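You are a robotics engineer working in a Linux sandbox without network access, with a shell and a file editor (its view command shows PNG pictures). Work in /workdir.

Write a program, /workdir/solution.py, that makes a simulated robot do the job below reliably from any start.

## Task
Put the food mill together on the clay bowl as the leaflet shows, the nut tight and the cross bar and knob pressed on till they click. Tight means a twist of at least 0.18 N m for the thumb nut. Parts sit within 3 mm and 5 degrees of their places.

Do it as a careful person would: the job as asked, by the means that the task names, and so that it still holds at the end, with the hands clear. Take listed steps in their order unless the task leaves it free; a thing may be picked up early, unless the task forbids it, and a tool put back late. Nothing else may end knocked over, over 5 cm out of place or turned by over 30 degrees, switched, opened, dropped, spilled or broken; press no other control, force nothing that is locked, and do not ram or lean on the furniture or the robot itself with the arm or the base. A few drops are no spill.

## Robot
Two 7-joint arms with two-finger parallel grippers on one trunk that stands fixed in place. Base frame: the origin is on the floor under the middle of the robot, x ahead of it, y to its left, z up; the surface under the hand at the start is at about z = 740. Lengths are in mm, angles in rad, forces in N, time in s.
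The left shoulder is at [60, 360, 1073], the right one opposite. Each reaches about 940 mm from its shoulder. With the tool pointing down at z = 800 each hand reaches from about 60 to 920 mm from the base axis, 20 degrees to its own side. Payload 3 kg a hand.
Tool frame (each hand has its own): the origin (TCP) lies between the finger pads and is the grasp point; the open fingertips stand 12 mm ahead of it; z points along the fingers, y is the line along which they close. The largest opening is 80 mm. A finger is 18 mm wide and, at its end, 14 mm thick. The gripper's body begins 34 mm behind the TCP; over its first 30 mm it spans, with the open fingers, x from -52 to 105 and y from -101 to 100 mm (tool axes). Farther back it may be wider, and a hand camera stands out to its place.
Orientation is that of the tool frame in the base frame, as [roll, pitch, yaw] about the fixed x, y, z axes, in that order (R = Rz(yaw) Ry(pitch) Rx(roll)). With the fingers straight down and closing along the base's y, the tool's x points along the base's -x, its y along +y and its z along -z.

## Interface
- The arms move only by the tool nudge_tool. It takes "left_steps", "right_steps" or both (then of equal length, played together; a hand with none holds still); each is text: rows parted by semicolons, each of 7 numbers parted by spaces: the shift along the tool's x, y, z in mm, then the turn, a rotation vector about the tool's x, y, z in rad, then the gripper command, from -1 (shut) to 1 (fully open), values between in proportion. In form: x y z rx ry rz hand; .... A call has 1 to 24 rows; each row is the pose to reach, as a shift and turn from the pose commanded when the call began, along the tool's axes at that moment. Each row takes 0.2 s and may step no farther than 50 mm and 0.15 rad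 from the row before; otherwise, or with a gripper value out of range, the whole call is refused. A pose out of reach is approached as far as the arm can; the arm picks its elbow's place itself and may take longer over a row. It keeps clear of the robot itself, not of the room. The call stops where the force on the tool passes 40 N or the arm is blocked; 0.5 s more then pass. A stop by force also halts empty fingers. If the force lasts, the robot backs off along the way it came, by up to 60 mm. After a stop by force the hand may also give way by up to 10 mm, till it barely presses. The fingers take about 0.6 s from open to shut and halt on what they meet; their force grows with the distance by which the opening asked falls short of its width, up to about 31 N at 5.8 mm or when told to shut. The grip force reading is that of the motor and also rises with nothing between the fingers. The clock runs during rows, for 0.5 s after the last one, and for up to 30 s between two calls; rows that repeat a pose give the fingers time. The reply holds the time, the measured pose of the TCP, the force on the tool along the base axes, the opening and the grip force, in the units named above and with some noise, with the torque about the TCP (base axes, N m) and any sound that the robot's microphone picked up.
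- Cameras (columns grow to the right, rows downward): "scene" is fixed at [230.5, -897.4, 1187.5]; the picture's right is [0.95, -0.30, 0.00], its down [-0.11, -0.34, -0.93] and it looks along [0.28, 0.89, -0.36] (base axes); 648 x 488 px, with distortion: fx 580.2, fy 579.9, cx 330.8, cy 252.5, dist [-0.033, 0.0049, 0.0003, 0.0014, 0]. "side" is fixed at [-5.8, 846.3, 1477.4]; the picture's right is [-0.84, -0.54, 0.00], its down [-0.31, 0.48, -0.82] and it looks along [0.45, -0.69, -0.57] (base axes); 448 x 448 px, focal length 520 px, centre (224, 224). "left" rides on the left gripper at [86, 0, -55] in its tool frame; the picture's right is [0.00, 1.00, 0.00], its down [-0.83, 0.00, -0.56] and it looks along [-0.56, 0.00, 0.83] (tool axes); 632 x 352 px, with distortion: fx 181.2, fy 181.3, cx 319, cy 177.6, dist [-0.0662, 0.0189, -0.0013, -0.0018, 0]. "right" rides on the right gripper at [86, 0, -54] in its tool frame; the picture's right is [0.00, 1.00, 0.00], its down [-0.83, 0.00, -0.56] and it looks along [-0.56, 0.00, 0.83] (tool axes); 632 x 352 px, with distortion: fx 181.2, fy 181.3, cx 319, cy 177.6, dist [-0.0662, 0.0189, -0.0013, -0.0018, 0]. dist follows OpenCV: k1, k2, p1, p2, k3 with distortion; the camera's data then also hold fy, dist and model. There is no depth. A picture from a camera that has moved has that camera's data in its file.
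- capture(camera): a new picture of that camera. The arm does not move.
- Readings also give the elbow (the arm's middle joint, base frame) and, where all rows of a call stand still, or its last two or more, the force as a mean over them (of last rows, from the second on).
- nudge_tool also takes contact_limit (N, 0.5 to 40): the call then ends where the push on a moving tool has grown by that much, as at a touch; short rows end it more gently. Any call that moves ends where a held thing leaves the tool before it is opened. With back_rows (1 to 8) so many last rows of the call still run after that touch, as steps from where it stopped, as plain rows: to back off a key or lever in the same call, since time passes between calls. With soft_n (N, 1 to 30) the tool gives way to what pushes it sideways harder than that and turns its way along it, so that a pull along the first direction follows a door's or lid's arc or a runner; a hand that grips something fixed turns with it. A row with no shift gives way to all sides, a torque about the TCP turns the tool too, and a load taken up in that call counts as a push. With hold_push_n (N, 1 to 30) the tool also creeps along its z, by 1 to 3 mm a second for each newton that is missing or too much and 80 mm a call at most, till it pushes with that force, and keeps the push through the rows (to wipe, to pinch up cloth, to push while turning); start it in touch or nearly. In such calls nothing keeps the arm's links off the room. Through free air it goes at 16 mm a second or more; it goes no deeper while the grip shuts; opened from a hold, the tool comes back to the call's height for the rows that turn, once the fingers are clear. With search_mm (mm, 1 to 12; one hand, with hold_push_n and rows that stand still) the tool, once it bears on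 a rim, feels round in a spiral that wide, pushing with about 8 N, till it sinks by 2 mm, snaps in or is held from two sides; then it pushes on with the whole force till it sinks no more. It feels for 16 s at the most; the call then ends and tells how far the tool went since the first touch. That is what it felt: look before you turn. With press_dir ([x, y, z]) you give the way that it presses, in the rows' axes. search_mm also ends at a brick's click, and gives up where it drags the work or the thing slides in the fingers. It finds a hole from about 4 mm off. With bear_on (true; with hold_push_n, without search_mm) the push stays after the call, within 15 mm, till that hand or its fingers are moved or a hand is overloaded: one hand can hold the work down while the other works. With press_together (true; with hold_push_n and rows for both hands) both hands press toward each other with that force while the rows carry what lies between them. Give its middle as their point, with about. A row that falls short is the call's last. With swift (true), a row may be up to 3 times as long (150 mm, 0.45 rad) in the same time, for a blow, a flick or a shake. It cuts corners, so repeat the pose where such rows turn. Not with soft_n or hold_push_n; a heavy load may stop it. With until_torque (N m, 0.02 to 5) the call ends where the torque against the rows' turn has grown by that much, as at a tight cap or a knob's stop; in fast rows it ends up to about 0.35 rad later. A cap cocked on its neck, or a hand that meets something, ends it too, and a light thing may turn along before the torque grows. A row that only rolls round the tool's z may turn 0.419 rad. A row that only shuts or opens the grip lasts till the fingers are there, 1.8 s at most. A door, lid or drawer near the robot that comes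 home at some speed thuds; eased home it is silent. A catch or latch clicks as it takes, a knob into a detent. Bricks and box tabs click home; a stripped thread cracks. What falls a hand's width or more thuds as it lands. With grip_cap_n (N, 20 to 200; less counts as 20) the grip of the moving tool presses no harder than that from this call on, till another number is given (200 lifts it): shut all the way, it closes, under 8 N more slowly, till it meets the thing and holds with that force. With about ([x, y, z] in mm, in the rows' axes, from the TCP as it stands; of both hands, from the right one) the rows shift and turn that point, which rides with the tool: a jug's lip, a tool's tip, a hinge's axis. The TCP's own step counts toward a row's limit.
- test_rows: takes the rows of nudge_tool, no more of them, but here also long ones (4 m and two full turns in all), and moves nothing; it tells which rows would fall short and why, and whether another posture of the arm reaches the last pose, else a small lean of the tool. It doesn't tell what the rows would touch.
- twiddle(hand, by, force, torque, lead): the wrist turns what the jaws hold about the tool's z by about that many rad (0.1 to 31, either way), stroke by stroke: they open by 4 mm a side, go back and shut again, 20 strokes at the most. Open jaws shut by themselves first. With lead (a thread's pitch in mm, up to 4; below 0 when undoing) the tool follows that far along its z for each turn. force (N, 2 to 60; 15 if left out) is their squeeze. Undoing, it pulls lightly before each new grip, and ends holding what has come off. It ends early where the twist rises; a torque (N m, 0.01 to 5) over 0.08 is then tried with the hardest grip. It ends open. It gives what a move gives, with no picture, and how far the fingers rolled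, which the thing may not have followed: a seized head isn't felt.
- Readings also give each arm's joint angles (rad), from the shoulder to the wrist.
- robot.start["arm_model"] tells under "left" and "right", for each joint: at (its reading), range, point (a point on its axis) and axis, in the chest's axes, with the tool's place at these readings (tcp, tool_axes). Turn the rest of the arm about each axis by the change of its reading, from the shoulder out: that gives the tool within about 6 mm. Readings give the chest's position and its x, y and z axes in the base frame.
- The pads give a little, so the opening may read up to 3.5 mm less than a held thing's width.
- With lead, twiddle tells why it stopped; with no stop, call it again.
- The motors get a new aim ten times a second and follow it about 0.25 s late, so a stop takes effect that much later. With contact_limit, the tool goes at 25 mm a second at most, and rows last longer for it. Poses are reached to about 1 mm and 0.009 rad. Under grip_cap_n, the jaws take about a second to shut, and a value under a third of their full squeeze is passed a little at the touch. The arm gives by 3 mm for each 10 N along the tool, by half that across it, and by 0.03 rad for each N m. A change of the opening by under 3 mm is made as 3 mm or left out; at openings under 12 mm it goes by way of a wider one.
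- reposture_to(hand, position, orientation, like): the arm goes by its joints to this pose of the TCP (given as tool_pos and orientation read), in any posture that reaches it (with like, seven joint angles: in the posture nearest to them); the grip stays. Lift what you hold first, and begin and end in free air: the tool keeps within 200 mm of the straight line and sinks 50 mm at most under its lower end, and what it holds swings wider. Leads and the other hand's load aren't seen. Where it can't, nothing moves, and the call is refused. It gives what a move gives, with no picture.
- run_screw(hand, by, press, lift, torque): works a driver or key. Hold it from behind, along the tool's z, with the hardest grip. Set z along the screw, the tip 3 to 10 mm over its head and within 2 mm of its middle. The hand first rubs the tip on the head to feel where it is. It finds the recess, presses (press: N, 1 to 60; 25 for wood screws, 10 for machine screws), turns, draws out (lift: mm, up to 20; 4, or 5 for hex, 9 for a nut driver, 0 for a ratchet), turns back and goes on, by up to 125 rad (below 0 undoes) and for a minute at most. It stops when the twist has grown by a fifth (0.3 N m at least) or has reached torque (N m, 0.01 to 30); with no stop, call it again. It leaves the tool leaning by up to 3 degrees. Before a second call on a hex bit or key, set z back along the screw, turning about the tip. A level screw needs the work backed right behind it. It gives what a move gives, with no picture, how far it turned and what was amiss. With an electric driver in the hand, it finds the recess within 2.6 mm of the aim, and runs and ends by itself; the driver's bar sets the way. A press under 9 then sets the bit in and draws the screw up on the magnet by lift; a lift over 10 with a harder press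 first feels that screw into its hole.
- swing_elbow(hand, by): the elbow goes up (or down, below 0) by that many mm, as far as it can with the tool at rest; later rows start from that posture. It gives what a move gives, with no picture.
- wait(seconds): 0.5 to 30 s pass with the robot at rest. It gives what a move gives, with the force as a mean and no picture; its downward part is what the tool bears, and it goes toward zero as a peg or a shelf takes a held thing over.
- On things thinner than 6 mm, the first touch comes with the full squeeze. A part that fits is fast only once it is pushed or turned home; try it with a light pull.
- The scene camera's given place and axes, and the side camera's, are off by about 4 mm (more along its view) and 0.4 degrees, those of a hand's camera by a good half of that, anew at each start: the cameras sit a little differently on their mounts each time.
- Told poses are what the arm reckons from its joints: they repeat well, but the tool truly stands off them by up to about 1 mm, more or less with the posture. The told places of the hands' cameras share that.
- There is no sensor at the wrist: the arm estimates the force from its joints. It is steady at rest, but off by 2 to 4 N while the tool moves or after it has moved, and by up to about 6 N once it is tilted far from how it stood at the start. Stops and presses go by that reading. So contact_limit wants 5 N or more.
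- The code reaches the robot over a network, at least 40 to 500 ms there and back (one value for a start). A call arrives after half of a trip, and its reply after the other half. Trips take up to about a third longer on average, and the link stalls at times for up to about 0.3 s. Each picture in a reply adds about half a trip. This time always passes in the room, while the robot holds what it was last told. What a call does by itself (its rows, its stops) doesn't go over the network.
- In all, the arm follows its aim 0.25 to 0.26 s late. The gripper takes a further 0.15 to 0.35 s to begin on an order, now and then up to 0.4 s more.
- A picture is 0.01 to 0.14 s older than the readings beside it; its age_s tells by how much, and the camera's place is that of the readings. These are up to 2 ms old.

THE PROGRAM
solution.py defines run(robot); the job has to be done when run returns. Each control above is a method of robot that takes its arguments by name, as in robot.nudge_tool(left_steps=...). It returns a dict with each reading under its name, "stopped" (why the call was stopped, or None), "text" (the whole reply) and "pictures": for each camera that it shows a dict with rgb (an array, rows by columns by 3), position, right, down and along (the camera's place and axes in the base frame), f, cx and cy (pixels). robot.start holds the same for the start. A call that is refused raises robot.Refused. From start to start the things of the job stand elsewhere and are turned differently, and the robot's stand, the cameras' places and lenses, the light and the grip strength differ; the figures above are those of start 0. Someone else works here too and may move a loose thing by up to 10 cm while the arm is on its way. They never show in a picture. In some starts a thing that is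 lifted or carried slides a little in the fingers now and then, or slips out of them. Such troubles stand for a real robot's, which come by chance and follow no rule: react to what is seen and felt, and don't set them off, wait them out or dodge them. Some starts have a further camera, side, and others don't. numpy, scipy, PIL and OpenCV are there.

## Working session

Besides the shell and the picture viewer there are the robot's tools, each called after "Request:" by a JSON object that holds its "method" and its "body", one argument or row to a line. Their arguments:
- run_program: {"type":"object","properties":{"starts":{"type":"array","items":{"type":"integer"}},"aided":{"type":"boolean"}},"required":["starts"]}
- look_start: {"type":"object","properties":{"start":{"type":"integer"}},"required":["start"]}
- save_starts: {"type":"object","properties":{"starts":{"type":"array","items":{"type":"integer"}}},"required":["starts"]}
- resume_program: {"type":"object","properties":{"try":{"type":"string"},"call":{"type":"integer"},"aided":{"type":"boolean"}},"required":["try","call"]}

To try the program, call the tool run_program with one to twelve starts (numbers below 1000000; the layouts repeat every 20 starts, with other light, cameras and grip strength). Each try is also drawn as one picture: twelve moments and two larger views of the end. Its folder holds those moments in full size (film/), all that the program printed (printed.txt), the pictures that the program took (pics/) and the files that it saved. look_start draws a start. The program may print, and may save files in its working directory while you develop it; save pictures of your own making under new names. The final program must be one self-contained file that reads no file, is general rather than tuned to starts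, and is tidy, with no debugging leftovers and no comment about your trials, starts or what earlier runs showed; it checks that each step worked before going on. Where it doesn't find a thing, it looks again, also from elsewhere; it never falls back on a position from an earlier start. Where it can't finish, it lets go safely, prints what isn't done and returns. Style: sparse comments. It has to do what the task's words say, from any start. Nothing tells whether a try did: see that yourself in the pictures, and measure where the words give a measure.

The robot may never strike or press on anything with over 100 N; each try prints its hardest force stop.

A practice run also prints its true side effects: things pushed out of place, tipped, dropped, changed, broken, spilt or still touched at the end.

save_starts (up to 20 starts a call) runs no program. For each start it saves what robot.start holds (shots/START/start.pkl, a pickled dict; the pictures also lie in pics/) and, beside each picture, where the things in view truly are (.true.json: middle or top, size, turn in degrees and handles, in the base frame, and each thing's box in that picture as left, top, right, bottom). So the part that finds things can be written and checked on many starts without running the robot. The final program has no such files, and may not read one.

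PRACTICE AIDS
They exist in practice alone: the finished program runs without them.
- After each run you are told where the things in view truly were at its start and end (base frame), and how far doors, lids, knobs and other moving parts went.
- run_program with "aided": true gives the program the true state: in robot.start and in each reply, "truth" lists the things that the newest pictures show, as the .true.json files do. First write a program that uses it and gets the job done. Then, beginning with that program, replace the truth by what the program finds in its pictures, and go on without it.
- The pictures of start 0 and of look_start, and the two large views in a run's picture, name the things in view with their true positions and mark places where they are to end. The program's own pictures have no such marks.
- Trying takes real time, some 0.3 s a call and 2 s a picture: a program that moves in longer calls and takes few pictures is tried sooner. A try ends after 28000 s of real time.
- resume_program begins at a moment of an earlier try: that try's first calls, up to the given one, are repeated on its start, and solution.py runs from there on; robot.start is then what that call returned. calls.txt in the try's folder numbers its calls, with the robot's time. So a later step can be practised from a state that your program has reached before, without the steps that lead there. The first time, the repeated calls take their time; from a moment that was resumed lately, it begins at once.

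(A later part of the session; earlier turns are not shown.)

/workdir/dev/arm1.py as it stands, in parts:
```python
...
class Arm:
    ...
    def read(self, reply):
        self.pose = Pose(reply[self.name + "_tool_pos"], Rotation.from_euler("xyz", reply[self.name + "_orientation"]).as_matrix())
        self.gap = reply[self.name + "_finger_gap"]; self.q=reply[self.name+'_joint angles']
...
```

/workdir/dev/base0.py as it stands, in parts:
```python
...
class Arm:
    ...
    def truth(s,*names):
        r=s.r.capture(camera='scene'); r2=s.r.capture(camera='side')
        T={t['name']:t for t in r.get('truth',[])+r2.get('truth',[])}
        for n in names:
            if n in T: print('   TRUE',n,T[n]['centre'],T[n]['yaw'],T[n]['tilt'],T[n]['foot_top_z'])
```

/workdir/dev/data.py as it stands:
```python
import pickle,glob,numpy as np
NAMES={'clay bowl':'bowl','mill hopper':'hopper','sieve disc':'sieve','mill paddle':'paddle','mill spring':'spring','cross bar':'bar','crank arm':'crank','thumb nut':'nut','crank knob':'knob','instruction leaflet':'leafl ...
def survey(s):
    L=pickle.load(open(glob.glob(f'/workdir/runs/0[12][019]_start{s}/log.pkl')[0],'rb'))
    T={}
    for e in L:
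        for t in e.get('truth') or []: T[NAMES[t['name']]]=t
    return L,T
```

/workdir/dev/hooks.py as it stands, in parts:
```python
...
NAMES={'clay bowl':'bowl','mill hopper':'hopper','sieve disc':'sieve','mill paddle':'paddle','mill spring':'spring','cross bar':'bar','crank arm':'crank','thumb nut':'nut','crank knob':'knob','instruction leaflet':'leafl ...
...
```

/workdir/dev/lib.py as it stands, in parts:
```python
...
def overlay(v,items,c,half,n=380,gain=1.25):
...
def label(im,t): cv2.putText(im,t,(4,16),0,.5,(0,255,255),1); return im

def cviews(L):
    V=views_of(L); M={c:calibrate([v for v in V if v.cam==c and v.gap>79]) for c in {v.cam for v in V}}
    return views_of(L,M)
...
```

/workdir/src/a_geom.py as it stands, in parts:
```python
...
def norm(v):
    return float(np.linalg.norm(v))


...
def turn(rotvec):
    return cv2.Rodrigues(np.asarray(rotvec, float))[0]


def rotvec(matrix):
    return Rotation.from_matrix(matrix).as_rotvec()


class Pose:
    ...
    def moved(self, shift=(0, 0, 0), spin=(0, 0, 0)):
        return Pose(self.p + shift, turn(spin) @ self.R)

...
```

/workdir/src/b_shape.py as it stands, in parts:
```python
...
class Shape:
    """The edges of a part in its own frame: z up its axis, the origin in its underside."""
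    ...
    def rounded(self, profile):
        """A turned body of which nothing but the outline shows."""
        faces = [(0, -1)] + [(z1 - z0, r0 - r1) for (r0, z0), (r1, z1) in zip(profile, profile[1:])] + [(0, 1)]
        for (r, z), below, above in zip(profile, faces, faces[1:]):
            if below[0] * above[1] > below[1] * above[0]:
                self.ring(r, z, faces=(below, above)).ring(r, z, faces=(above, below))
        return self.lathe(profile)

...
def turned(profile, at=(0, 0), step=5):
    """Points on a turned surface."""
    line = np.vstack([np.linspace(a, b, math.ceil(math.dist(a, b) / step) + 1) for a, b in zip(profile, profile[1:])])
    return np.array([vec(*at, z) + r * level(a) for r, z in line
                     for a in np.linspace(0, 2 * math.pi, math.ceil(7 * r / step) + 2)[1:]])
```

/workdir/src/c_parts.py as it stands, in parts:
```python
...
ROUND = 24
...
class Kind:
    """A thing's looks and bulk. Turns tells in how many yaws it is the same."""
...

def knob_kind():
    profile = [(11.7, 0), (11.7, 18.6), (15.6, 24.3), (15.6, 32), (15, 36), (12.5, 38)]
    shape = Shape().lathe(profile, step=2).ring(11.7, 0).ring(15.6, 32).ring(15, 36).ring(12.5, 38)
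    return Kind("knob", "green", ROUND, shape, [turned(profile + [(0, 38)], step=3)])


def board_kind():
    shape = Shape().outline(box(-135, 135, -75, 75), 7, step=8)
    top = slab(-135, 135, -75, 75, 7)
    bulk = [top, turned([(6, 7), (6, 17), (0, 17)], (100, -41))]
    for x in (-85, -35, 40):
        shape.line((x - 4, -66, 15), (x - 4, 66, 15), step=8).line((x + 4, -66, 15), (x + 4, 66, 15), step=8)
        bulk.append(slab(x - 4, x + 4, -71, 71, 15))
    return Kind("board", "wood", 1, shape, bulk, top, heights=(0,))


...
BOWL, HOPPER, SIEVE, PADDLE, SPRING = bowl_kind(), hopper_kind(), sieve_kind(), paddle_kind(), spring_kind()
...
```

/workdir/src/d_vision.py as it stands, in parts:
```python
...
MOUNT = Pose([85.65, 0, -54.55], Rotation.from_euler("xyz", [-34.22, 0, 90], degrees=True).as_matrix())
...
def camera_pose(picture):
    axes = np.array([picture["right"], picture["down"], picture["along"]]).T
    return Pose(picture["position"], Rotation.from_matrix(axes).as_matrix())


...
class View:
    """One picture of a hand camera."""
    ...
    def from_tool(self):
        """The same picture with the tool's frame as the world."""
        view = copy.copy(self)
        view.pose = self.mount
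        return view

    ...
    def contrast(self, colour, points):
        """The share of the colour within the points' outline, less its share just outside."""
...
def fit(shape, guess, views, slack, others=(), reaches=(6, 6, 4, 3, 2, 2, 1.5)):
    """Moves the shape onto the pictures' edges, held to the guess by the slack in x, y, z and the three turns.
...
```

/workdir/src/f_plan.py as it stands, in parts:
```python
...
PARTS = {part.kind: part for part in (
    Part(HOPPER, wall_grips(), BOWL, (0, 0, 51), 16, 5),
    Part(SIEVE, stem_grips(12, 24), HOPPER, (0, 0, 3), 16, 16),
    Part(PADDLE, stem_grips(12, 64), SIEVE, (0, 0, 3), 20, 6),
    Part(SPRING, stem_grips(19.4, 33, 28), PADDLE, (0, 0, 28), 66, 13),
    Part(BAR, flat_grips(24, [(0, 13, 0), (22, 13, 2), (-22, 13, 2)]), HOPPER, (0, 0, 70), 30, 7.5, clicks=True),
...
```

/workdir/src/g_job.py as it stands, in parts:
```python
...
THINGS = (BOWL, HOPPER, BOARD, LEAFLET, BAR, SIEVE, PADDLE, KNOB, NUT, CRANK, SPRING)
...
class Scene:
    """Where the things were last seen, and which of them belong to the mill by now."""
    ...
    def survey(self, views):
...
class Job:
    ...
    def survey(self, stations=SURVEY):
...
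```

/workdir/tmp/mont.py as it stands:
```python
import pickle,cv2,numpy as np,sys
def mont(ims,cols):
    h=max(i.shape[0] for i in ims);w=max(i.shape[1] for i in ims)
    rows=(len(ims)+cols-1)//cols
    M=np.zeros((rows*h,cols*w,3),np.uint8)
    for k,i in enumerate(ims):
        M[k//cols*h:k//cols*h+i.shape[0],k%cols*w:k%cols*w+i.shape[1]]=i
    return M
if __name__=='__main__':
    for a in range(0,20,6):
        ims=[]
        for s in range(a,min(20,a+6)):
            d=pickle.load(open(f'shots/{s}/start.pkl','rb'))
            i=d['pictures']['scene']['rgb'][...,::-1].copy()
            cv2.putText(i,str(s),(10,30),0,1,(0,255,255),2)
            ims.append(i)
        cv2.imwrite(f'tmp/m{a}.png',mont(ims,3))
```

View /workdir/tmp/a.png

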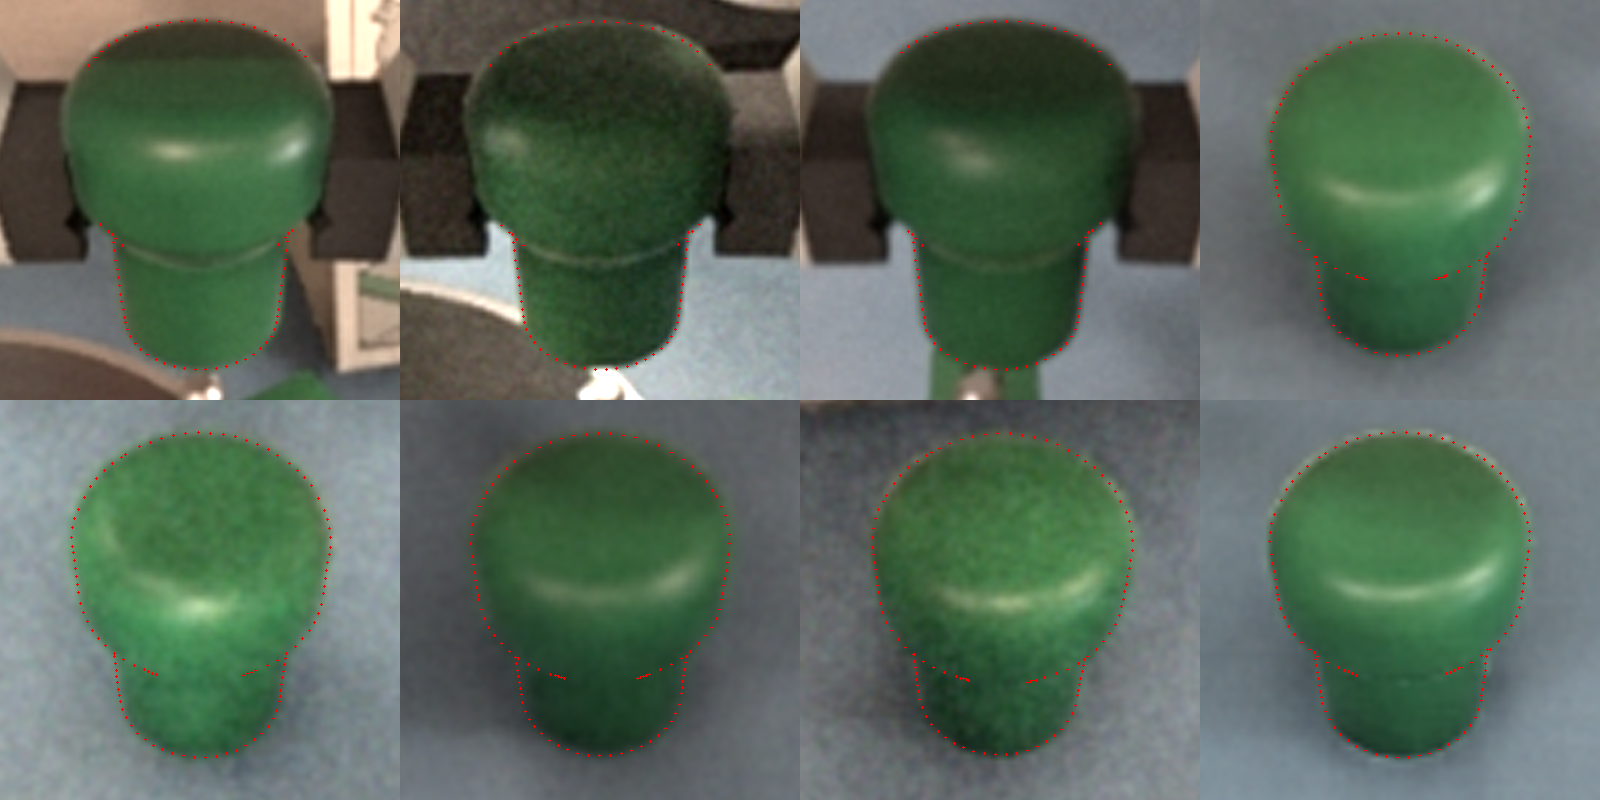

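```bash
cd /workdir; python3 - <<'EOF'
s=open('src/c_parts.py').read()
a=s.index("def knob_kind"); b=s.index("def board_kind")
s=s[:a]+'''def knob_kind():
    profile = [(11.7, 0), (11.8, 18.1), (15.6, 24), (15.6, 32.8), (14.6, 35), (12.8, 37.1)]
    return Kind("knob", "green", ROUND, Shape().rounded(profile), [turned(profile + [(0, 38)], step=3)])


'''+s[b:]
open('src/c_parts.py','w').write(s)
EOF
cat > tmp/holds.py <<'EOF'
exec(open('dev/lib.py').read())
out=[]
for run in sorted(glob.glob('runs/02[5-9]_*')+glob.glob('runs/03*')):
    try: L=pickle.load(open(run+'/log.pkl','rb'))
    except Exception: continue
    cal=L[-1]['arms']; pics=[]; nominal=None
    for e in L:
        if e['tag']=='pic': pics=(pics+[e])[-3:]
        elif e['tag']=='note' and e['a'][0]=='grasp': nominal=None
        elif e['tag']=='note' and e['a'][0]=='snug':
            P=[p for p in pics if p['load']==e['a'][1] and p['n']>pics[-1]['n']-8]
            nominal=nominal or e['a'][3]
            out.append(dict(run=run[5:],kind=e['a'][1],pics=P,held=nominal,cal=cal[P[-1]['cam']]))
pickle.dump(out,open('tmp/holds.pkl','wb')); print(len(out))
EOF
python3 tmp/holds.py
cat > tmp/held.py <<'EOF'
exec(open('dev/lib.py').read())
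H=pickle.load(open('tmp/holds.pkl','rb')); K={k.name:k for k in THINGS}
def hviews(h):
    m,b,t=h['cal']
    return [View(e['pic'],(camera_pose(e['pic'])@MOUNT.inv).moved(-b),Pose(m,MOUNT.R),e['gap'],t) for e in h['pics']]
def err(h,V,held):
    t=[x for x in h['pics'][-1]['truth'] if NAMES[x['name']]==h['kind']]
    if not t: return 'no truth'
    t=t[0]; k=K[h['kind']]; w=V[-1].tool@held
    mid=np.array({'hopper':(0,-42.5,40.5),'crank':(33.7,0,13)}.get(k.name,k.middle)); d=V[-1].tool.R.T@(w(mid)-t['centre'])
    return '%5.1f %5.1f %5.1f t%4.1f/%d'%(*d,np.degrees(w.tilt),t['tilt'])
def dev(held,nom):
    d=held@nom.inv; return '[%4.1f %4.1f %4.1f|%5.1f %5.1f %5.1f]'%(*d.p,*np.degrees(rotvec(d.R)))
if __name__=='__main__':
  for name in sys.argv[1:]:
    for h in H:
        if h['kind']!=name: continue
        V=hviews(h); W=[v.from_tool() for v in V]; k=K[name]; nom=Pose(*h['held']); t0=time.process_time()
        snug=fit(k.shape,nom,W,(0.5,0.4,0.5,0.01,0.02,0.02),reaches=(4,3,2,2,1.5))
        size=np.linalg.norm(nom(k.bulk),axis=1).max(); a=min(.2,12/size); b=min(.1,10/size)
        starts=[Pose((0,0,z),turn([r,p,0]))@nom for z in (0,4,8,12) for p in (0,-a,a) for r in (0,-b,b)]
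        slack=(2,0.5,4,0.05,0.1,0.03)
        rough=sorted((fit(k.shape,s,W[-1:],slack,reaches=(8,6,4,3,2)) for s in starts),key=lambda f:-f[1])[:6]
        best=max((fit(k.shape,s,W,slack,reaches=(3,2,1.5)) for s,_ in rough),key=lambda f:f[1])
        print(f"{h['run']:12s}{name} g{h['pics'][-1]['gap']:.1f} nom {err(h,V,nom)} | snug {snug[1]:.2f} {err(h,V,snug[0])} | free {best[1]:.2f} {err(h,V,best[0])} {dev(best[0],nom)} {time.process_time()-t0:.0f}s",flush=True)
EOF
python3 tmp/held.py hopper sieve paddle spring > tmp/o1 & python3 tmp/held.py bar crank nut knob > tmp/o2; wait; cat tmp/o1 tmp/o2
```

```text
61
026_start0  hopper g3.9 nom   0.2  -1.5  -1.7 t 0.3/1 | snug 0.58   0.4  -0.3  -0.5 t 0.9/1 | free 0.69  -0.0  -0.1  -0.1 t 1.2/1 [ 1.1  0.3 -0.1| -1.0  -0.6  -0.3] 1s
026_start1  hopper g3.6 nom   2.1   2.2  -7.1 t 0.1/2 | snug 0.18   1.9   1.9  -6.5 t 0.5/2 | free 0.69   0.5   0.6  -0.0 t 2.5/2 [ 2.4 -0.3  5.1|  1.1   1.1   2.9] 1s
026_start11 hopper g2.8 nom   3.7   2.7 -16.3 t 0.2/5 | snug 0.09   2.9   2.4 -15.8 t 0.2/5 | free 0.52   4.7  -0.5  -0.8 t 5.2/5 [ 1.0 -0.9 11.9|  2.0   4.3   2.6] 1s
026_start11 hopper g2.8 nom  -8.7   2.9 -17.3 t12.3/2 | snug 0.09  -8.5   2.7 -17.1 t12.5/2 | free 0.15  -3.4   0.6  -0.7 t 5.8/2 [-1.2 -1.2 15.1|  1.0   6.9   0.6] 1s
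026_start11 hopper g3.0 nom -24.6   9.1 -24.6 t19.8/5 | snug 0.03 -24.6   9.2 -24.5 t19.7/5 | free 0.06 -18.2   7.1  -4.7 t14.8/5 [-5.8  1.8 15.0|  3.2   6.5  -2.7] 0s
026_start11 hopper g3.8 nom   0.3   1.4  -2.1 t 0.1/1 | snug 0.32  -0.2   0.9  -1.1 t 0.4/1 | free 0.63   0.2  -0.1  -0.3 t 1.1/1 [ 1.0 -0.2 -0.2|  1.1  -0.1   0.5] 1s
026_start11 hopper g3.6 nom   2.2   1.5  -9.0 t 1.1/1 | snug 0.15   3.1   1.6  -8.7 t 1.0/1 | free 0.62  -0.1  -0.3  -1.0 t 0.8/1 [ 3.0 -0.3  5.9|  1.2  -0.5   2.6] 1s
026_start12 hopper g3.9 nom   1.4  -1.8  -2.0 t 0.1/1 | snug 0.62   0.6  -0.6  -0.5 t 1.0/1 | free 0.62   0.7  -0.5  -0.5 t 1.0/1 [ 1.6  0.2 -0.2| -1.0  -0.2  -1.2] 1s
026_start16 hopper g2.7 nom  -0.8  -2.2   0.1 t 0.4/0 | snug 0.62  -0.5  -1.5  -0.6 t 0.1/0 | free 0.62  -0.5  -1.4  -0.7 t 0.1/0 [ 0.2  0.6 -1.0| -0.1   0.4  -0.1] 1s
026_start4  hopper g2.7 nom   0.1   2.0  -1.3 t 0.3/1 | snug 0.36  -0.1   2.4  -1.4 t 0.7/1 | free 0.57   1.6   1.0  -1.3 t 0.4/1 [ 0.9 -0.4 -0.3|  0.5   0.0  -1.2] 1s
026_start8  hopper g2.8 nom   5.0  -0.4  -1.4 t 0.2/1 | snug 0.37   5.5   0.9  -2.3 t 0.7/1 | free 0.52   1.6   0.1  -2.1 t 1.0/1 [ 1.0  1.0 -1.3| -0.3  -0.2  -2.4] 1s
026_start0  sieve g10.8 nom   0.8  -0.0  -0.2 t 0.1/0 | snug 0.70   1.1  -0.0   0.1 t 0.4/0 | free 0.71   1.1  -0.0   0.1 t 0.5/0 [ 0.2  0.1  0.3|  0.4   0.3  -0.0] 0s
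026_start1  sieve g11.0 nom  -0.1   0.7  -2.3 t 0.2/0 | snug 0.60   0.3   0.8  -2.1 t 0.1/0 | free 0.60   0.2   0.8  -2.2 t 0.0/0 [ 0.4  0.0  0.1| -0.2   0.0   0.0] 0s
026_start11 sieve g10.4 nom  -0.8   0.1  -2.5 t 0.3/0 | snug 0.70  -0.3   0.1  -0.3 t 0.6/0 | free 0.73  -0.2   0.1  -0.1 t 0.9/0 [ 0.7  0.0  2.4|  0.2  -0.5  -0.0] 0s
026_start12 sieve g10.9 nom  -0.3   0.5  -0.7 t 0.2/0 | snug 0.72   0.0   0.7  -0.9 t 0.2/0 | free 0.72   0.0   0.7  -1.0 t 0.3/0 [ 0.4  0.2 -0.3| -0.1   0.1   0.0] 0s
026_start16 sieve g11.1 nom   0.3  -0.1  -0.6 t 0.4/1 | snug 0.69   0.6   0.1  -0.8 t 0.7/1 | free 0.69   0.6   0.1  -0.8 t 0.7/1 [ 0.4  0.0 -0.2| -0.4  -0.2   0.0] 0s
026_start4  sieve g11.0 nom  -0.1  -0.2  -1.1 t 0.3/0 | snug 0.80  -0.0  -0.1  -0.9 t 0.4/0 | free 0.80  -0.0  -0.1  -0.9 t 0.4/0 [ 0.1  0.1  0.3|  0.6  -0.0   0.9] 0s
026_start4  sieve g10.6 nom   1.4  -0.0  -1.6 t 0.0/1 | snug 0.72   1.3  -0.0  -1.2 t 0.6/1 | free 0.72   1.3   0.0  -1.2 t 0.7/1 [ 0.1  0.0  0.4|  0.1  -0.7  -0.0] 0s
026_start8  sieve g10.8 nom   0.5  -0.2  -1.0 t 0.0/0 | snug 0.70   1.1  -0.2  -1.0 t 0.2/0 | free 0.71   1.1  -0.1  -1.0 t 0.2/0 [ 0.7  0.0 -0.0| -0.1  -0.2  -0.0] 0s
026_start0  paddle g12.0 nom   0.2   0.5   0.6 t 0.1/0 | snug 0.59   0.3   0.4   0.3 t 0.1/0 | free 0.59   0.3   0.4   0.2 t 0.1/0 [ 0.1 -0.1 -0.4|  0.1  -0.1  -0.3] 1s
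026_start1  paddle g12.0 nom  -0.2  -0.1  -0.0 t 0.2/0 | snug 0.71  -0.6  -0.1  -0.1 t 0.8/0 | free 0.71  -0.6  -0.1  -0.1 t 0.8/0 [-0.6  0.0 -0.0|  0.1   0.6  -0.1] 1s
026_start11 paddle g12.0 nom  -0.2   0.4   0.6 t 0.1/0 | snug 0.61  -0.1   0.5   0.4 t 0.3/0 | free 0.61   0.1   0.5   0.3 t 0.4/0 [ 0.3  0.1 -0.3|  0.3  -0.0   0.3] 1s
026_start12 paddle g12.1 nom  -0.0  -0.2  -0.3 t 0.0/0 | snug 0.62  -0.1  -0.3  -0.5 t 0.2/0 | free 0.62  -0.1  -0.3  -0.5 t 0.3/0 [-0.0  0.0 -0.2|  0.1  -0.3  -0.0] 1s
026_start16 paddle g12.0 nom   0.8   0.5  -0.2 t 0.2/0 | snug 0.61   0.7   0.5  -0.7 t 0.1/0 | free 0.61   0.9   0.5  -0.8 t 0.2/0 [ 0.0 -0.0 -0.5|  0.0   0.0   0.3] 1s
026_start4  paddle g12.2 nom   1.0   0.5  -0.2 t 0.3/0 | snug 0.60   0.5   0.5  -0.2 t 0.5/0 | free 0.60   0.5   0.5  -0.2 t 0.5/0 [-0.6  0.1 -0.0|  0.1   0.2   0.5] 1s
026_start8  paddle g12.0 nom  -0.4  -0.3   0.1 t 0.3/1 | snug 0.57  -0.1  -0.3   0.2 t 0.7/1 | free 0.58   0.0  -0.2   0.1 t 0.7/1 [ 0.3  0.2 -0.0|  0.3   0.4   0.6] 1s
026_start0  spring g19.2 nom  -7.3  -0.0   6.9 t 0.1/165 | snug 0.62  -7.0   0.3   6.9 t 0.4/165 | free 0.88  -1.7  -0.7   5.3 t10.3/165 [ 3.6  0.7 -3.0|  6.6  10.0   0.7] 0s
026_start0  spring g19.2 nom  -6.4  -1.1   6.9 t 0.2/166 | snug 0.57  -6.1  -0.9   7.0 t 0.3/166 | free 0.86  -4.5  -1.9   9.1 t11.5/166 [-0.3  0.6  0.7|  6.5  10.9   0.6] 0s
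026_start1  spring g19.0 nom  -1.6  -0.1  -3.1 t 0.2/0 | snug 0.33  -2.1   0.0  -3.5 t 0.6/0 | free 0.46  -1.3   0.3  -5.2 t 2.5/0 [ 0.7  0.8 -2.1|  1.8  -1.7  -0.0] 0s
026_start11 spring g19.4 nom  -0.1  -0.7   0.7 t 0.2/0 | snug 0.52  -0.6  -0.6   0.4 t 0.2/0 | free 0.55   0.2  -0.5   0.4 t 7.1/0 [ 2.3  0.2 -0.3|  0.2  -7.0   0.0] 0s
026_start12 spring g18.3 nom  -0.2   0.8 -12.3 t 0.2/0 | snug 0.42  -0.4   0.6 -12.5 t 0.1/0 | free 0.51   3.1   0.9  -4.6 t 0.8/0 [ 3.4  0.2  7.7|  0.3  -0.6   0.0] 0s
026_start16 spring g18.9 nom  -1.5   1.2  -5.2 t 0.3/1 | snug 0.38  -1.0   1.5  -4.9 t 0.9/1 | free 0.51  -1.8   1.5   0.5 t 7.6/1 [ 1.6 -0.1  5.8| -1.5  -7.1   0.1] 0s
026_start4  spring g19.0 nom   0.4  -0.0  -0.1 t 0.2/1 | snug 0.56   0.3   0.1  -0.1 t 0.6/1 | free 0.82  -4.0  -0.8   6.1 t11.5/1 [-6.4  0.4  4.6|  6.7  11.1   0.2] 0s
026_start8  spring g19.2 nom   1.3  -0.7  -0.5 t 0.1/0 | snug 0.32   0.9  -0.5  -0.7 t 0.8/0 | free 0.58   0.4  -0.1  -2.5 t 4.8/0 [ 0.5  0.5 -2.0| -0.2  -4.8   0.0] 0s
026_start0  bar g23.6 nom   0.2   0.4   1.4 t 0.3/0 | snug 0.72   0.3   0.3   1.0 t 0.3/0 | free 0.76   0.3   0.5   0.8 t 5.4/0 [-0.0 -0.8 -0.5| -5.5   0.6   0.1] 0s
026_start1  bar g23.6 nom   0.6  -0.4   0.0 t 0.3/0 | snug 0.75  -0.1  -0.3   0.0 t 0.3/0 | free 0.75  -0.1  -0.3   0.0 t 0.4/0 [-0.7  0.1  0.0|  0.1  -0.1   0.0] 0s
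026_start11 bar g23.6 nom   0.2   0.1  -0.7 t 0.5/1 | snug 0.76   0.2   0.2  -0.0 t 0.4/1 | free 0.76   0.2   0.2   0.0 t 0.5/1 [ 0.0  0.2  0.7|  0.7  -0.1  -0.3] 0s
026_start12 bar g23.8 nom  -0.1   0.3  -0.5 t 0.3/0 | snug 0.74   0.0   0.4  -0.8 t 0.4/0 | free 0.74   0.0   0.4  -0.8 t 0.6/0 [ 0.2  0.2 -0.3|  0.8  -0.2   0.2] 0s
026_start16 bar g23.7 nom   1.1   0.3   0.2 t 0.3/0 | snug 0.79   0.8   0.2   0.4 t 0.2/0 | free 0.80   0.8   0.3   0.4 t 1.4/0 [-0.3 -0.3  0.2| -1.6   0.0   0.0] 0s
026_start4  bar g23.6 nom   1.6  -1.2  -0.5 t 0.1/0 | snug 0.60   0.9  -1.4  -0.8 t 0.2/0 | free 0.60   0.8  -1.4  -0.8 t 1.1/0 [-0.8 -0.0 -0.3|  1.1  -0.2   0.1] 0s
026_start8  bar g23.6 nom   0.2   0.4   0.6 t 0.1/0 | snug 0.75  -0.1   0.4   0.0 t 0.1/0 | free 0.75  -0.1   0.4  -0.1 t 2.0/0 [-0.3 -0.3 -0.7| -1.9  -0.1   0.1] 0s
026_start0  crank g7.0 nom   1.8  -0.2  -0.5 t 0.1/5 | snug 0.60   1.3  -0.1  -0.6 t 1.9/5 | free 0.66  -1.1   2.2   1.6 t 1.5/5 [-2.9  2.5  1.9|  0.4   1.5   0.5] 0s
026_start0  crank g16.9 nom  -0.2   0.4  -1.0 t 0.2/1 | snug 0.47  -0.2   0.3  -0.6 t 0.8/1 | free 0.49  -0.6   0.4  -0.4 t 1.2/1 [-0.4  0.1  0.5|  0.6  -1.0  -0.7] 0s
026_start1  crank g16.7 nom   2.4  -0.1  -2.6 t 0.1/1 | snug 0.73   2.1  -0.2  -2.6 t 0.3/1 | free 0.73   2.2  -0.3  -2.6 t 0.5/1 [-0.3 -0.2 -0.0| -0.5   0.4   0.2] 0s
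026_start11 crank g16.8 nom  -1.0   0.1  -0.9 t 0.1/3 | snug 0.47  -1.1  -0.1  -1.0 t 0.9/3 | free 0.62   0.4  -0.1  -0.7 t 2.6/3 [ 1.5 -0.1 -0.0|  0.4  -2.5   0.1] 0s
026_start12 crank g17.2 nom  -0.3  -0.3  -0.3 t 0.3/1 | snug 0.52  -0.1  -0.1  -0.5 t 0.7/1 | free 0.53   0.1  -0.1  -0.6 t 1.2/1 [ 0.4  0.2 -0.3| -1.1   0.2   0.5] 0s
026_start16 crank g16.8 nom   1.9  -0.5  -0.6 t 0.1/1 | snug 0.69   2.0  -0.6  -0.4 t 0.1/1 | free 0.69   2.0  -0.5  -0.4 t 0.3/1 [ 0.1 -0.0  0.2|  0.4   0.1   0.3] 0s
026_start4  crank g16.7 nom   0.4  -0.0  -0.6 t 0.3/1 | snug 0.41   0.4  -0.2  -0.3 t 0.9/1 | free 0.43  -0.4  -0.2   0.2 t 1.1/1 [-0.8 -0.1  0.7|  0.5  -0.9  -0.5] 0s
026_start8  crank g16.6 nom  -0.6   0.4  -0.9 t 0.0/1 | snug 0.53  -0.4   0.4  -1.0 t 0.6/1 | free 0.57   1.5   0.3  -2.4 t 1.7/1 [ 2.1 -0.2 -1.5| -1.6   0.2   0.2] 0s
026_start0  nut g24.5 nom   0.3   0.0   1.0 t 0.2/0 | snug 0.65   0.1   0.1   0.8 t 0.7/0 | free 0.66   2.7   0.1  -0.9 t 2.0/0 [ 2.2  0.0 -1.9| -0.2   1.8  -0.0] 0s
026_start1  nut g24.9 nom   0.2   0.3  -0.7 t 0.2/1 | snug 0.60  -0.2   0.1  -0.9 t 1.5/1 | free 0.61  -3.2   0.1   0.9 t 0.4/1 [-3.4 -0.1  1.6|  0.1   0.3   0.0] 0s
026_start11 nut g23.6 nom   0.6   0.8   1.4 t 0.2/0 | snug 0.63   0.2   0.8   1.0 t 0.9/0 | free 0.63  -0.3   0.8   1.3 t 0.9/0 [-1.0  0.1 -0.1|  0.2   0.7  -0.0] 0s
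026_start12 nut g25.0 nom  -0.2   0.9  -1.2 t 0.2/0 | snug 0.65  -0.2   1.0  -1.0 t 0.7/0 | free 0.65  -0.4   0.9  -0.9 t 0.7/0 [-0.3  0.1  0.3|  0.4   0.8  -0.0] 0s
026_start16 nut g25.1 nom   0.3  -0.5  -0.1 t 0.1/0 | snug 0.66  -0.0  -0.5  -0.2 t 1.0/0 | free 0.66  -0.4  -0.5  -0.0 t 1.0/0 [-0.8  0.0  0.1| -0.2   1.1  -0.0] 0s
026_start8  nut g24.8 nom   1.0   0.1  -0.9 t 0.3/0 | snug 0.65   1.1  -0.0  -0.7 t 0.2/0 | free 0.66   0.6   0.0  -0.4 t 0.6/0 [-0.4 -0.1  0.5| -0.6  -0.1  -0.0] 0s
026_start1  knob g30.2 nom  -1.3   0.4   0.6 t 0.1/1 | snug 0.82  -1.0   0.6  -0.7 t 0.4/1 | free 0.89  -0.4   0.4  -1.1 t 1.3/1 [ 1.0 -0.1 -1.7| -1.0  -0.7   0.1] 0s
026_start11 knob g30.0 nom  -0.4   0.4  -0.3 t 0.2/4 | snug 0.68   0.4   1.2   0.1 t 0.8/4 | free 0.89   0.5   0.8  -0.1 t 3.2/4 [ 0.9 -0.1  0.2| -3.3  -0.1   0.0] 0s
026_start12 knob g30.0 nom   0.7  -1.0  -0.7 t 0.3/6 | snug 0.35   0.6  -1.1  -0.3 t 0.2/6 | free 0.54  -0.5   0.1   1.0 t 6.0/6 [-1.5  0.2  1.7| -5.4   2.2  -0.4] 0s
026_start16 knob g30.0 nom   0.2   0.1   1.2 t 0.1/0 | snug 0.76  -0.4   0.2   0.9 t 0.4/0 | free 0.77  -0.6   0.3   1.0 t 0.5/0 [-0.8  0.3 -0.1|  0.5   0.2  -0.0] 0s
026_start16 knob g43.9 nom 198.2 110.9 167.4 t15.2/0 | snug 0.02 198.1 110.9 167.4 t15.2/0 | free 0.08 196.8 110.0 182.5 t 6.1/0 [ 0.5  0.0 15.3|  5.7 -12.3   0.0] 0s
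026_start8  knob g30.2 nom  -0.3   0.4   2.4 t 0.2/0 | snug 0.69   0.1   0.3   0.8 t 0.5/0 | free 0.79   0.8   0.4   0.4 t 1.3/0 [ 1.1  0.2 -2.1|  1.3  -0.3  -0.1] 0s
```

```bash
cd /workdir; cat > tmp/v1.py <<'EOF'
__name__='x'
exec(open('tmp/held.py').read())
ims=[]
for h in H:
    if h['kind']!='spring': continue
    V=hviews(h); nom=Pose(*h['held']); v=V[0].from_tool()
    ims.append(label(overlay(v,[(SPRING.shape,nom)] if 0 else [],nom((0,0,15)),34,n=400,gain=1.3),h['run']))
cv2.imwrite('tmp/a.png',np.vstack([np.hstack(ims[:4]),np.hstack(ims[4:8])]))
EOF
python3 tmp/v1.py
```

```text
(no output)
```

View /workdir/tmp/a.png

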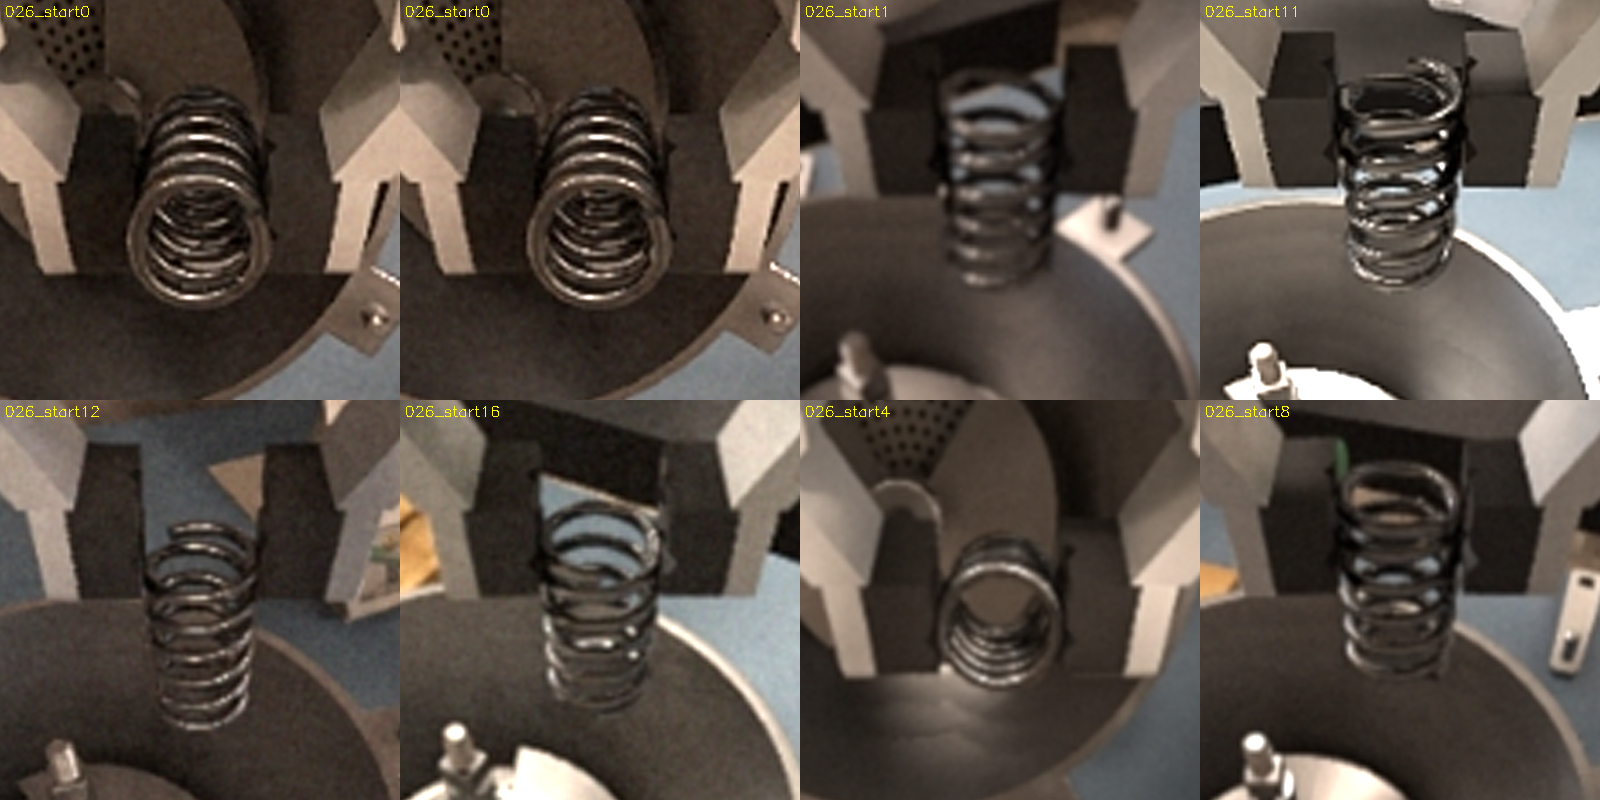

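```bash
cd /workdir
cat > tmp/conf.py <<'EOF'
exec(open('dev/lib.py').read())
K={k.name:k for k in THINGS}; ORDER=list(PARTS)
def mk(e,cal):
    m,b,t=cal[e['cam']]; return View(e['pic'],(camera_pose(e['pic'])@MOUNT.inv).moved(-b),Pose(m,MOUNT.R),e['gap'],t)
res=collections.defaultdict(list)
for run in sorted(glob.glob('runs/026_*')):
    try: L=pickle.load(open(run+'/log.pkl','rb'))
    except Exception: continue
    cal=L[-1]['arms']; pics=[]; C=[]
    for e in L:
        if e['tag']=='pic': pics=(pics+[e])[-2:]
        elif e['tag']=='note' and e['a'][0]=='confirm': C.append((K[e['a'][1]],Pose(*e['a'][3]),pics))
    for i,(k,seat,P) in enumerate(C):
        if i and C[i-1][0] is k: continue
        others=[(q.shape,s) for q,s,_ in C[:i]]
        for tag,PP in (('pos',P),('neg',C[i-1][2] if i else None)):
            if not PP: continue
            V=[mk(e,cal) for e in PP]
            pose,sup=fit(k.shape,seat,V,(2,2,2,.03,.03,.1),others,(4,3,2,1.5))
            con=np.mean([v.contrast(k.colour,pose(k.patch)) for v in V])
            res[k.name,tag].append('%.2f/%.2f/%.1f'%(sup,con,norm(pose.p-seat.p)))
for key,v in res.items(): print(*key,*v)
EOF
python3 tmp/conf.py
```

```text
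hopper pos 0.74/0.74/0.7 0.60/0.89/0.5 0.62/0.84/1.0 0.68/0.64/0.6 0.68/0.42/0.6 0.53/0.59/0.2 0.58/0.74/1.2
sieve pos 0.62/-0.00/0.8 0.61/-0.02/0.7 0.75/-0.10/0.4 0.75/-0.14/0.4 0.68/-0.12/0.5 0.68/0.01/0.3 0.73/0.00/0.9
sieve neg 0.54/-0.17/2.7 0.43/-0.33/1.7 0.46/-0.18/2.5 0.52/0.03/2.9 0.40/-0.30/1.2 0.40/-0.28/2.4 0.41/-0.28/2.2
paddle pos 0.58/0.01/0.6 0.62/-0.04/0.6 0.66/-0.01/0.7 0.63/-0.01/0.5 0.62/-0.02/0.7 0.54/0.03/0.7 0.62/-0.01/1.8
paddle neg 0.13/0.00/1.2 0.17/0.02/1.5 0.21/-0.01/0.9 0.17/-0.00/1.2 0.19/-0.04/0.9 0.14/0.02/0.6 0.14/0.01/0.9
spring pos 0.49/-0.24/3.3 0.52/0.32/1.4 0.69/0.36/0.5 0.49/0.25/2.0 0.55/0.29/1.0 0.48/0.05/0.5 0.47/0.23/0.9
spring neg 0.20/-0.07/3.6 0.24/0.07/3.9 0.37/0.01/3.6 0.34/-0.04/3.4 0.29/-0.09/3.8 0.15/0.11/2.8 0.24/-0.07/2.9
bar pos 0.59/0.77/2.0 0.63/0.85/1.4 0.59/0.84/1.7 0.58/0.84/0.7 0.61/0.87/0.4 0.54/0.75/1.7 0.56/0.77/0.6
bar neg 0.12/0.00/1.1 0.11/-0.00/1.3 0.13/-0.01/0.8 0.12/-0.00/0.6 0.11/-0.00/0.4 0.15/-0.00/2.7 0.10/-0.00/0.5
crank pos 0.53/0.14/0.7 0.60/0.25/1.3 0.53/0.19/0.6 0.56/0.33/0.7 0.59/0.28/0.8 0.46/0.29/1.1 0.53/0.11/0.8
crank neg 0.18/-0.44/4.1 0.17/-0.46/4.2 0.15/-0.44/2.0 0.28/-0.45/4.1 0.24/-0.37/1.8 0.27/-0.42/3.2 0.14/-0.37/2.2
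nut pos 0.64/0.83/1.3 0.61/0.82/0.8 0.76/0.82/0.7 0.72/0.83/0.7 0.66/0.81/0.7 0.61/0.83/0.9
nut neg 0.10/-0.00/1.7 0.18/-0.00/0.9 0.11/-0.00/3.1 0.12/0.00/2.0 0.24/-0.00/0.8 0.09/-0.00/1.7
knob pos 0.58/0.91/0.4 0.53/0.69/2.6 0.55/0.69/1.3
knob neg 0.16/0.05/2.7 0.21/-0.02/1.5 0.14/0.02/2.6
```

```bash
cd /workdir; cat tmp/dbg.py; cat > tmp/mem.py <<'EOF'
exec(open('dev/lib.py').read())
import resource
def note(*a): pass
def rss(): return resource.getrusage(resource.RUSAGE_SELF).ru_maxrss/1e3
print('start',rss()); V=cviews(survey(23)[0]); print('views',len(V),rss()); t=time.process_time()
sc=Scene(); sc.survey(V); print('survey',rss(),time.process_time()-t)
EOF
python3 tmp/mem.py; python3 - <<'EOF'
import pickle
T=pickle.load(open('/workdir/tmp/truth.pkl','rb'))
for k,t in T[6].items(): print(k,t['centre'],t['yaw'])
EOF
free -m; nproc
```

```text
import sys
args=sys.argv[1:]; sys.argv=sys.argv[:1]
exec(open('tmp/plan.py').read())
s=int(args[0]); name=args[1]; use=args[2]
job=Job(Fake()); sc=job.scene
P,sc.table=pickle.load(open(f'tmp/scene{s}.pkl','rb')); sc.poses={k:Pose(*P[k.name]) for k in THINGS if k.name in P}
k=[k for k in THINGS if k.name==name][0]; part=PARTS[k]
for q,p in sc.poses.items(): print(q.name,p.p.round(),round(np.degrees(p.yaw)),round(np.degrees(p.tilt)))
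start=sc.poses[k]
for arm in job.arms:
  rows=[]
  for g in part.grips:
    if g.use!=use: continue
    grip=g.pose; tool=start@grip
    ease=min(arm.skeleton(pose)[2] for pose in (tool, tool.raised(70)))
    if ease<-20: continue
    cl={q.name:np.round(np.min([clearance(arm,pose,g.opening,p(q.bulk)) for pose in (tool,backed(tool,45))],0)).tolist() for q,p in sc.poses.items() if q in (k,LEAFLET,BOWL,PADDLE)}
    rows.append((arm.name,grip.p.round(),round(np.degrees(Pose(R=tool.R@DOWN).yaw)),round(np.arcsin(-grip.R[2,0]),2),round(ease),cl))
  for r in rows[:20]: print(*r)
print(len(job.free_places(part)))
start 87.956
views 12 518.828
survey 606.388 20.959785488999998
bowl [638.0, 16.0, 781.0] -89.0
hopper [621.0, 342.0, 780.0] -151.0
sieve [466.0, 51.0, 750.0] 180.0
paddle [868.0, 27.0, 786.0] 151.0
spring [683.0, -313.0, 757.0] -28.0
crank [687.0, -136.0, 753.0] -23.0
bar [541.0, -214.0, 759.0] -85.0
nut [797.0, -389.0, 747.0] -118.0
knob [677.0, -433.0, 759.0] 36.0
board [503.0, -238.0, 748.0] -85.0
leaflet [948.0, -333.0, 873.0] -87.0
               total        used        free      shared  buff/cache   available
Mem:            3984         339        3190          13         680        3644
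Swap:              0           0           0
2
```

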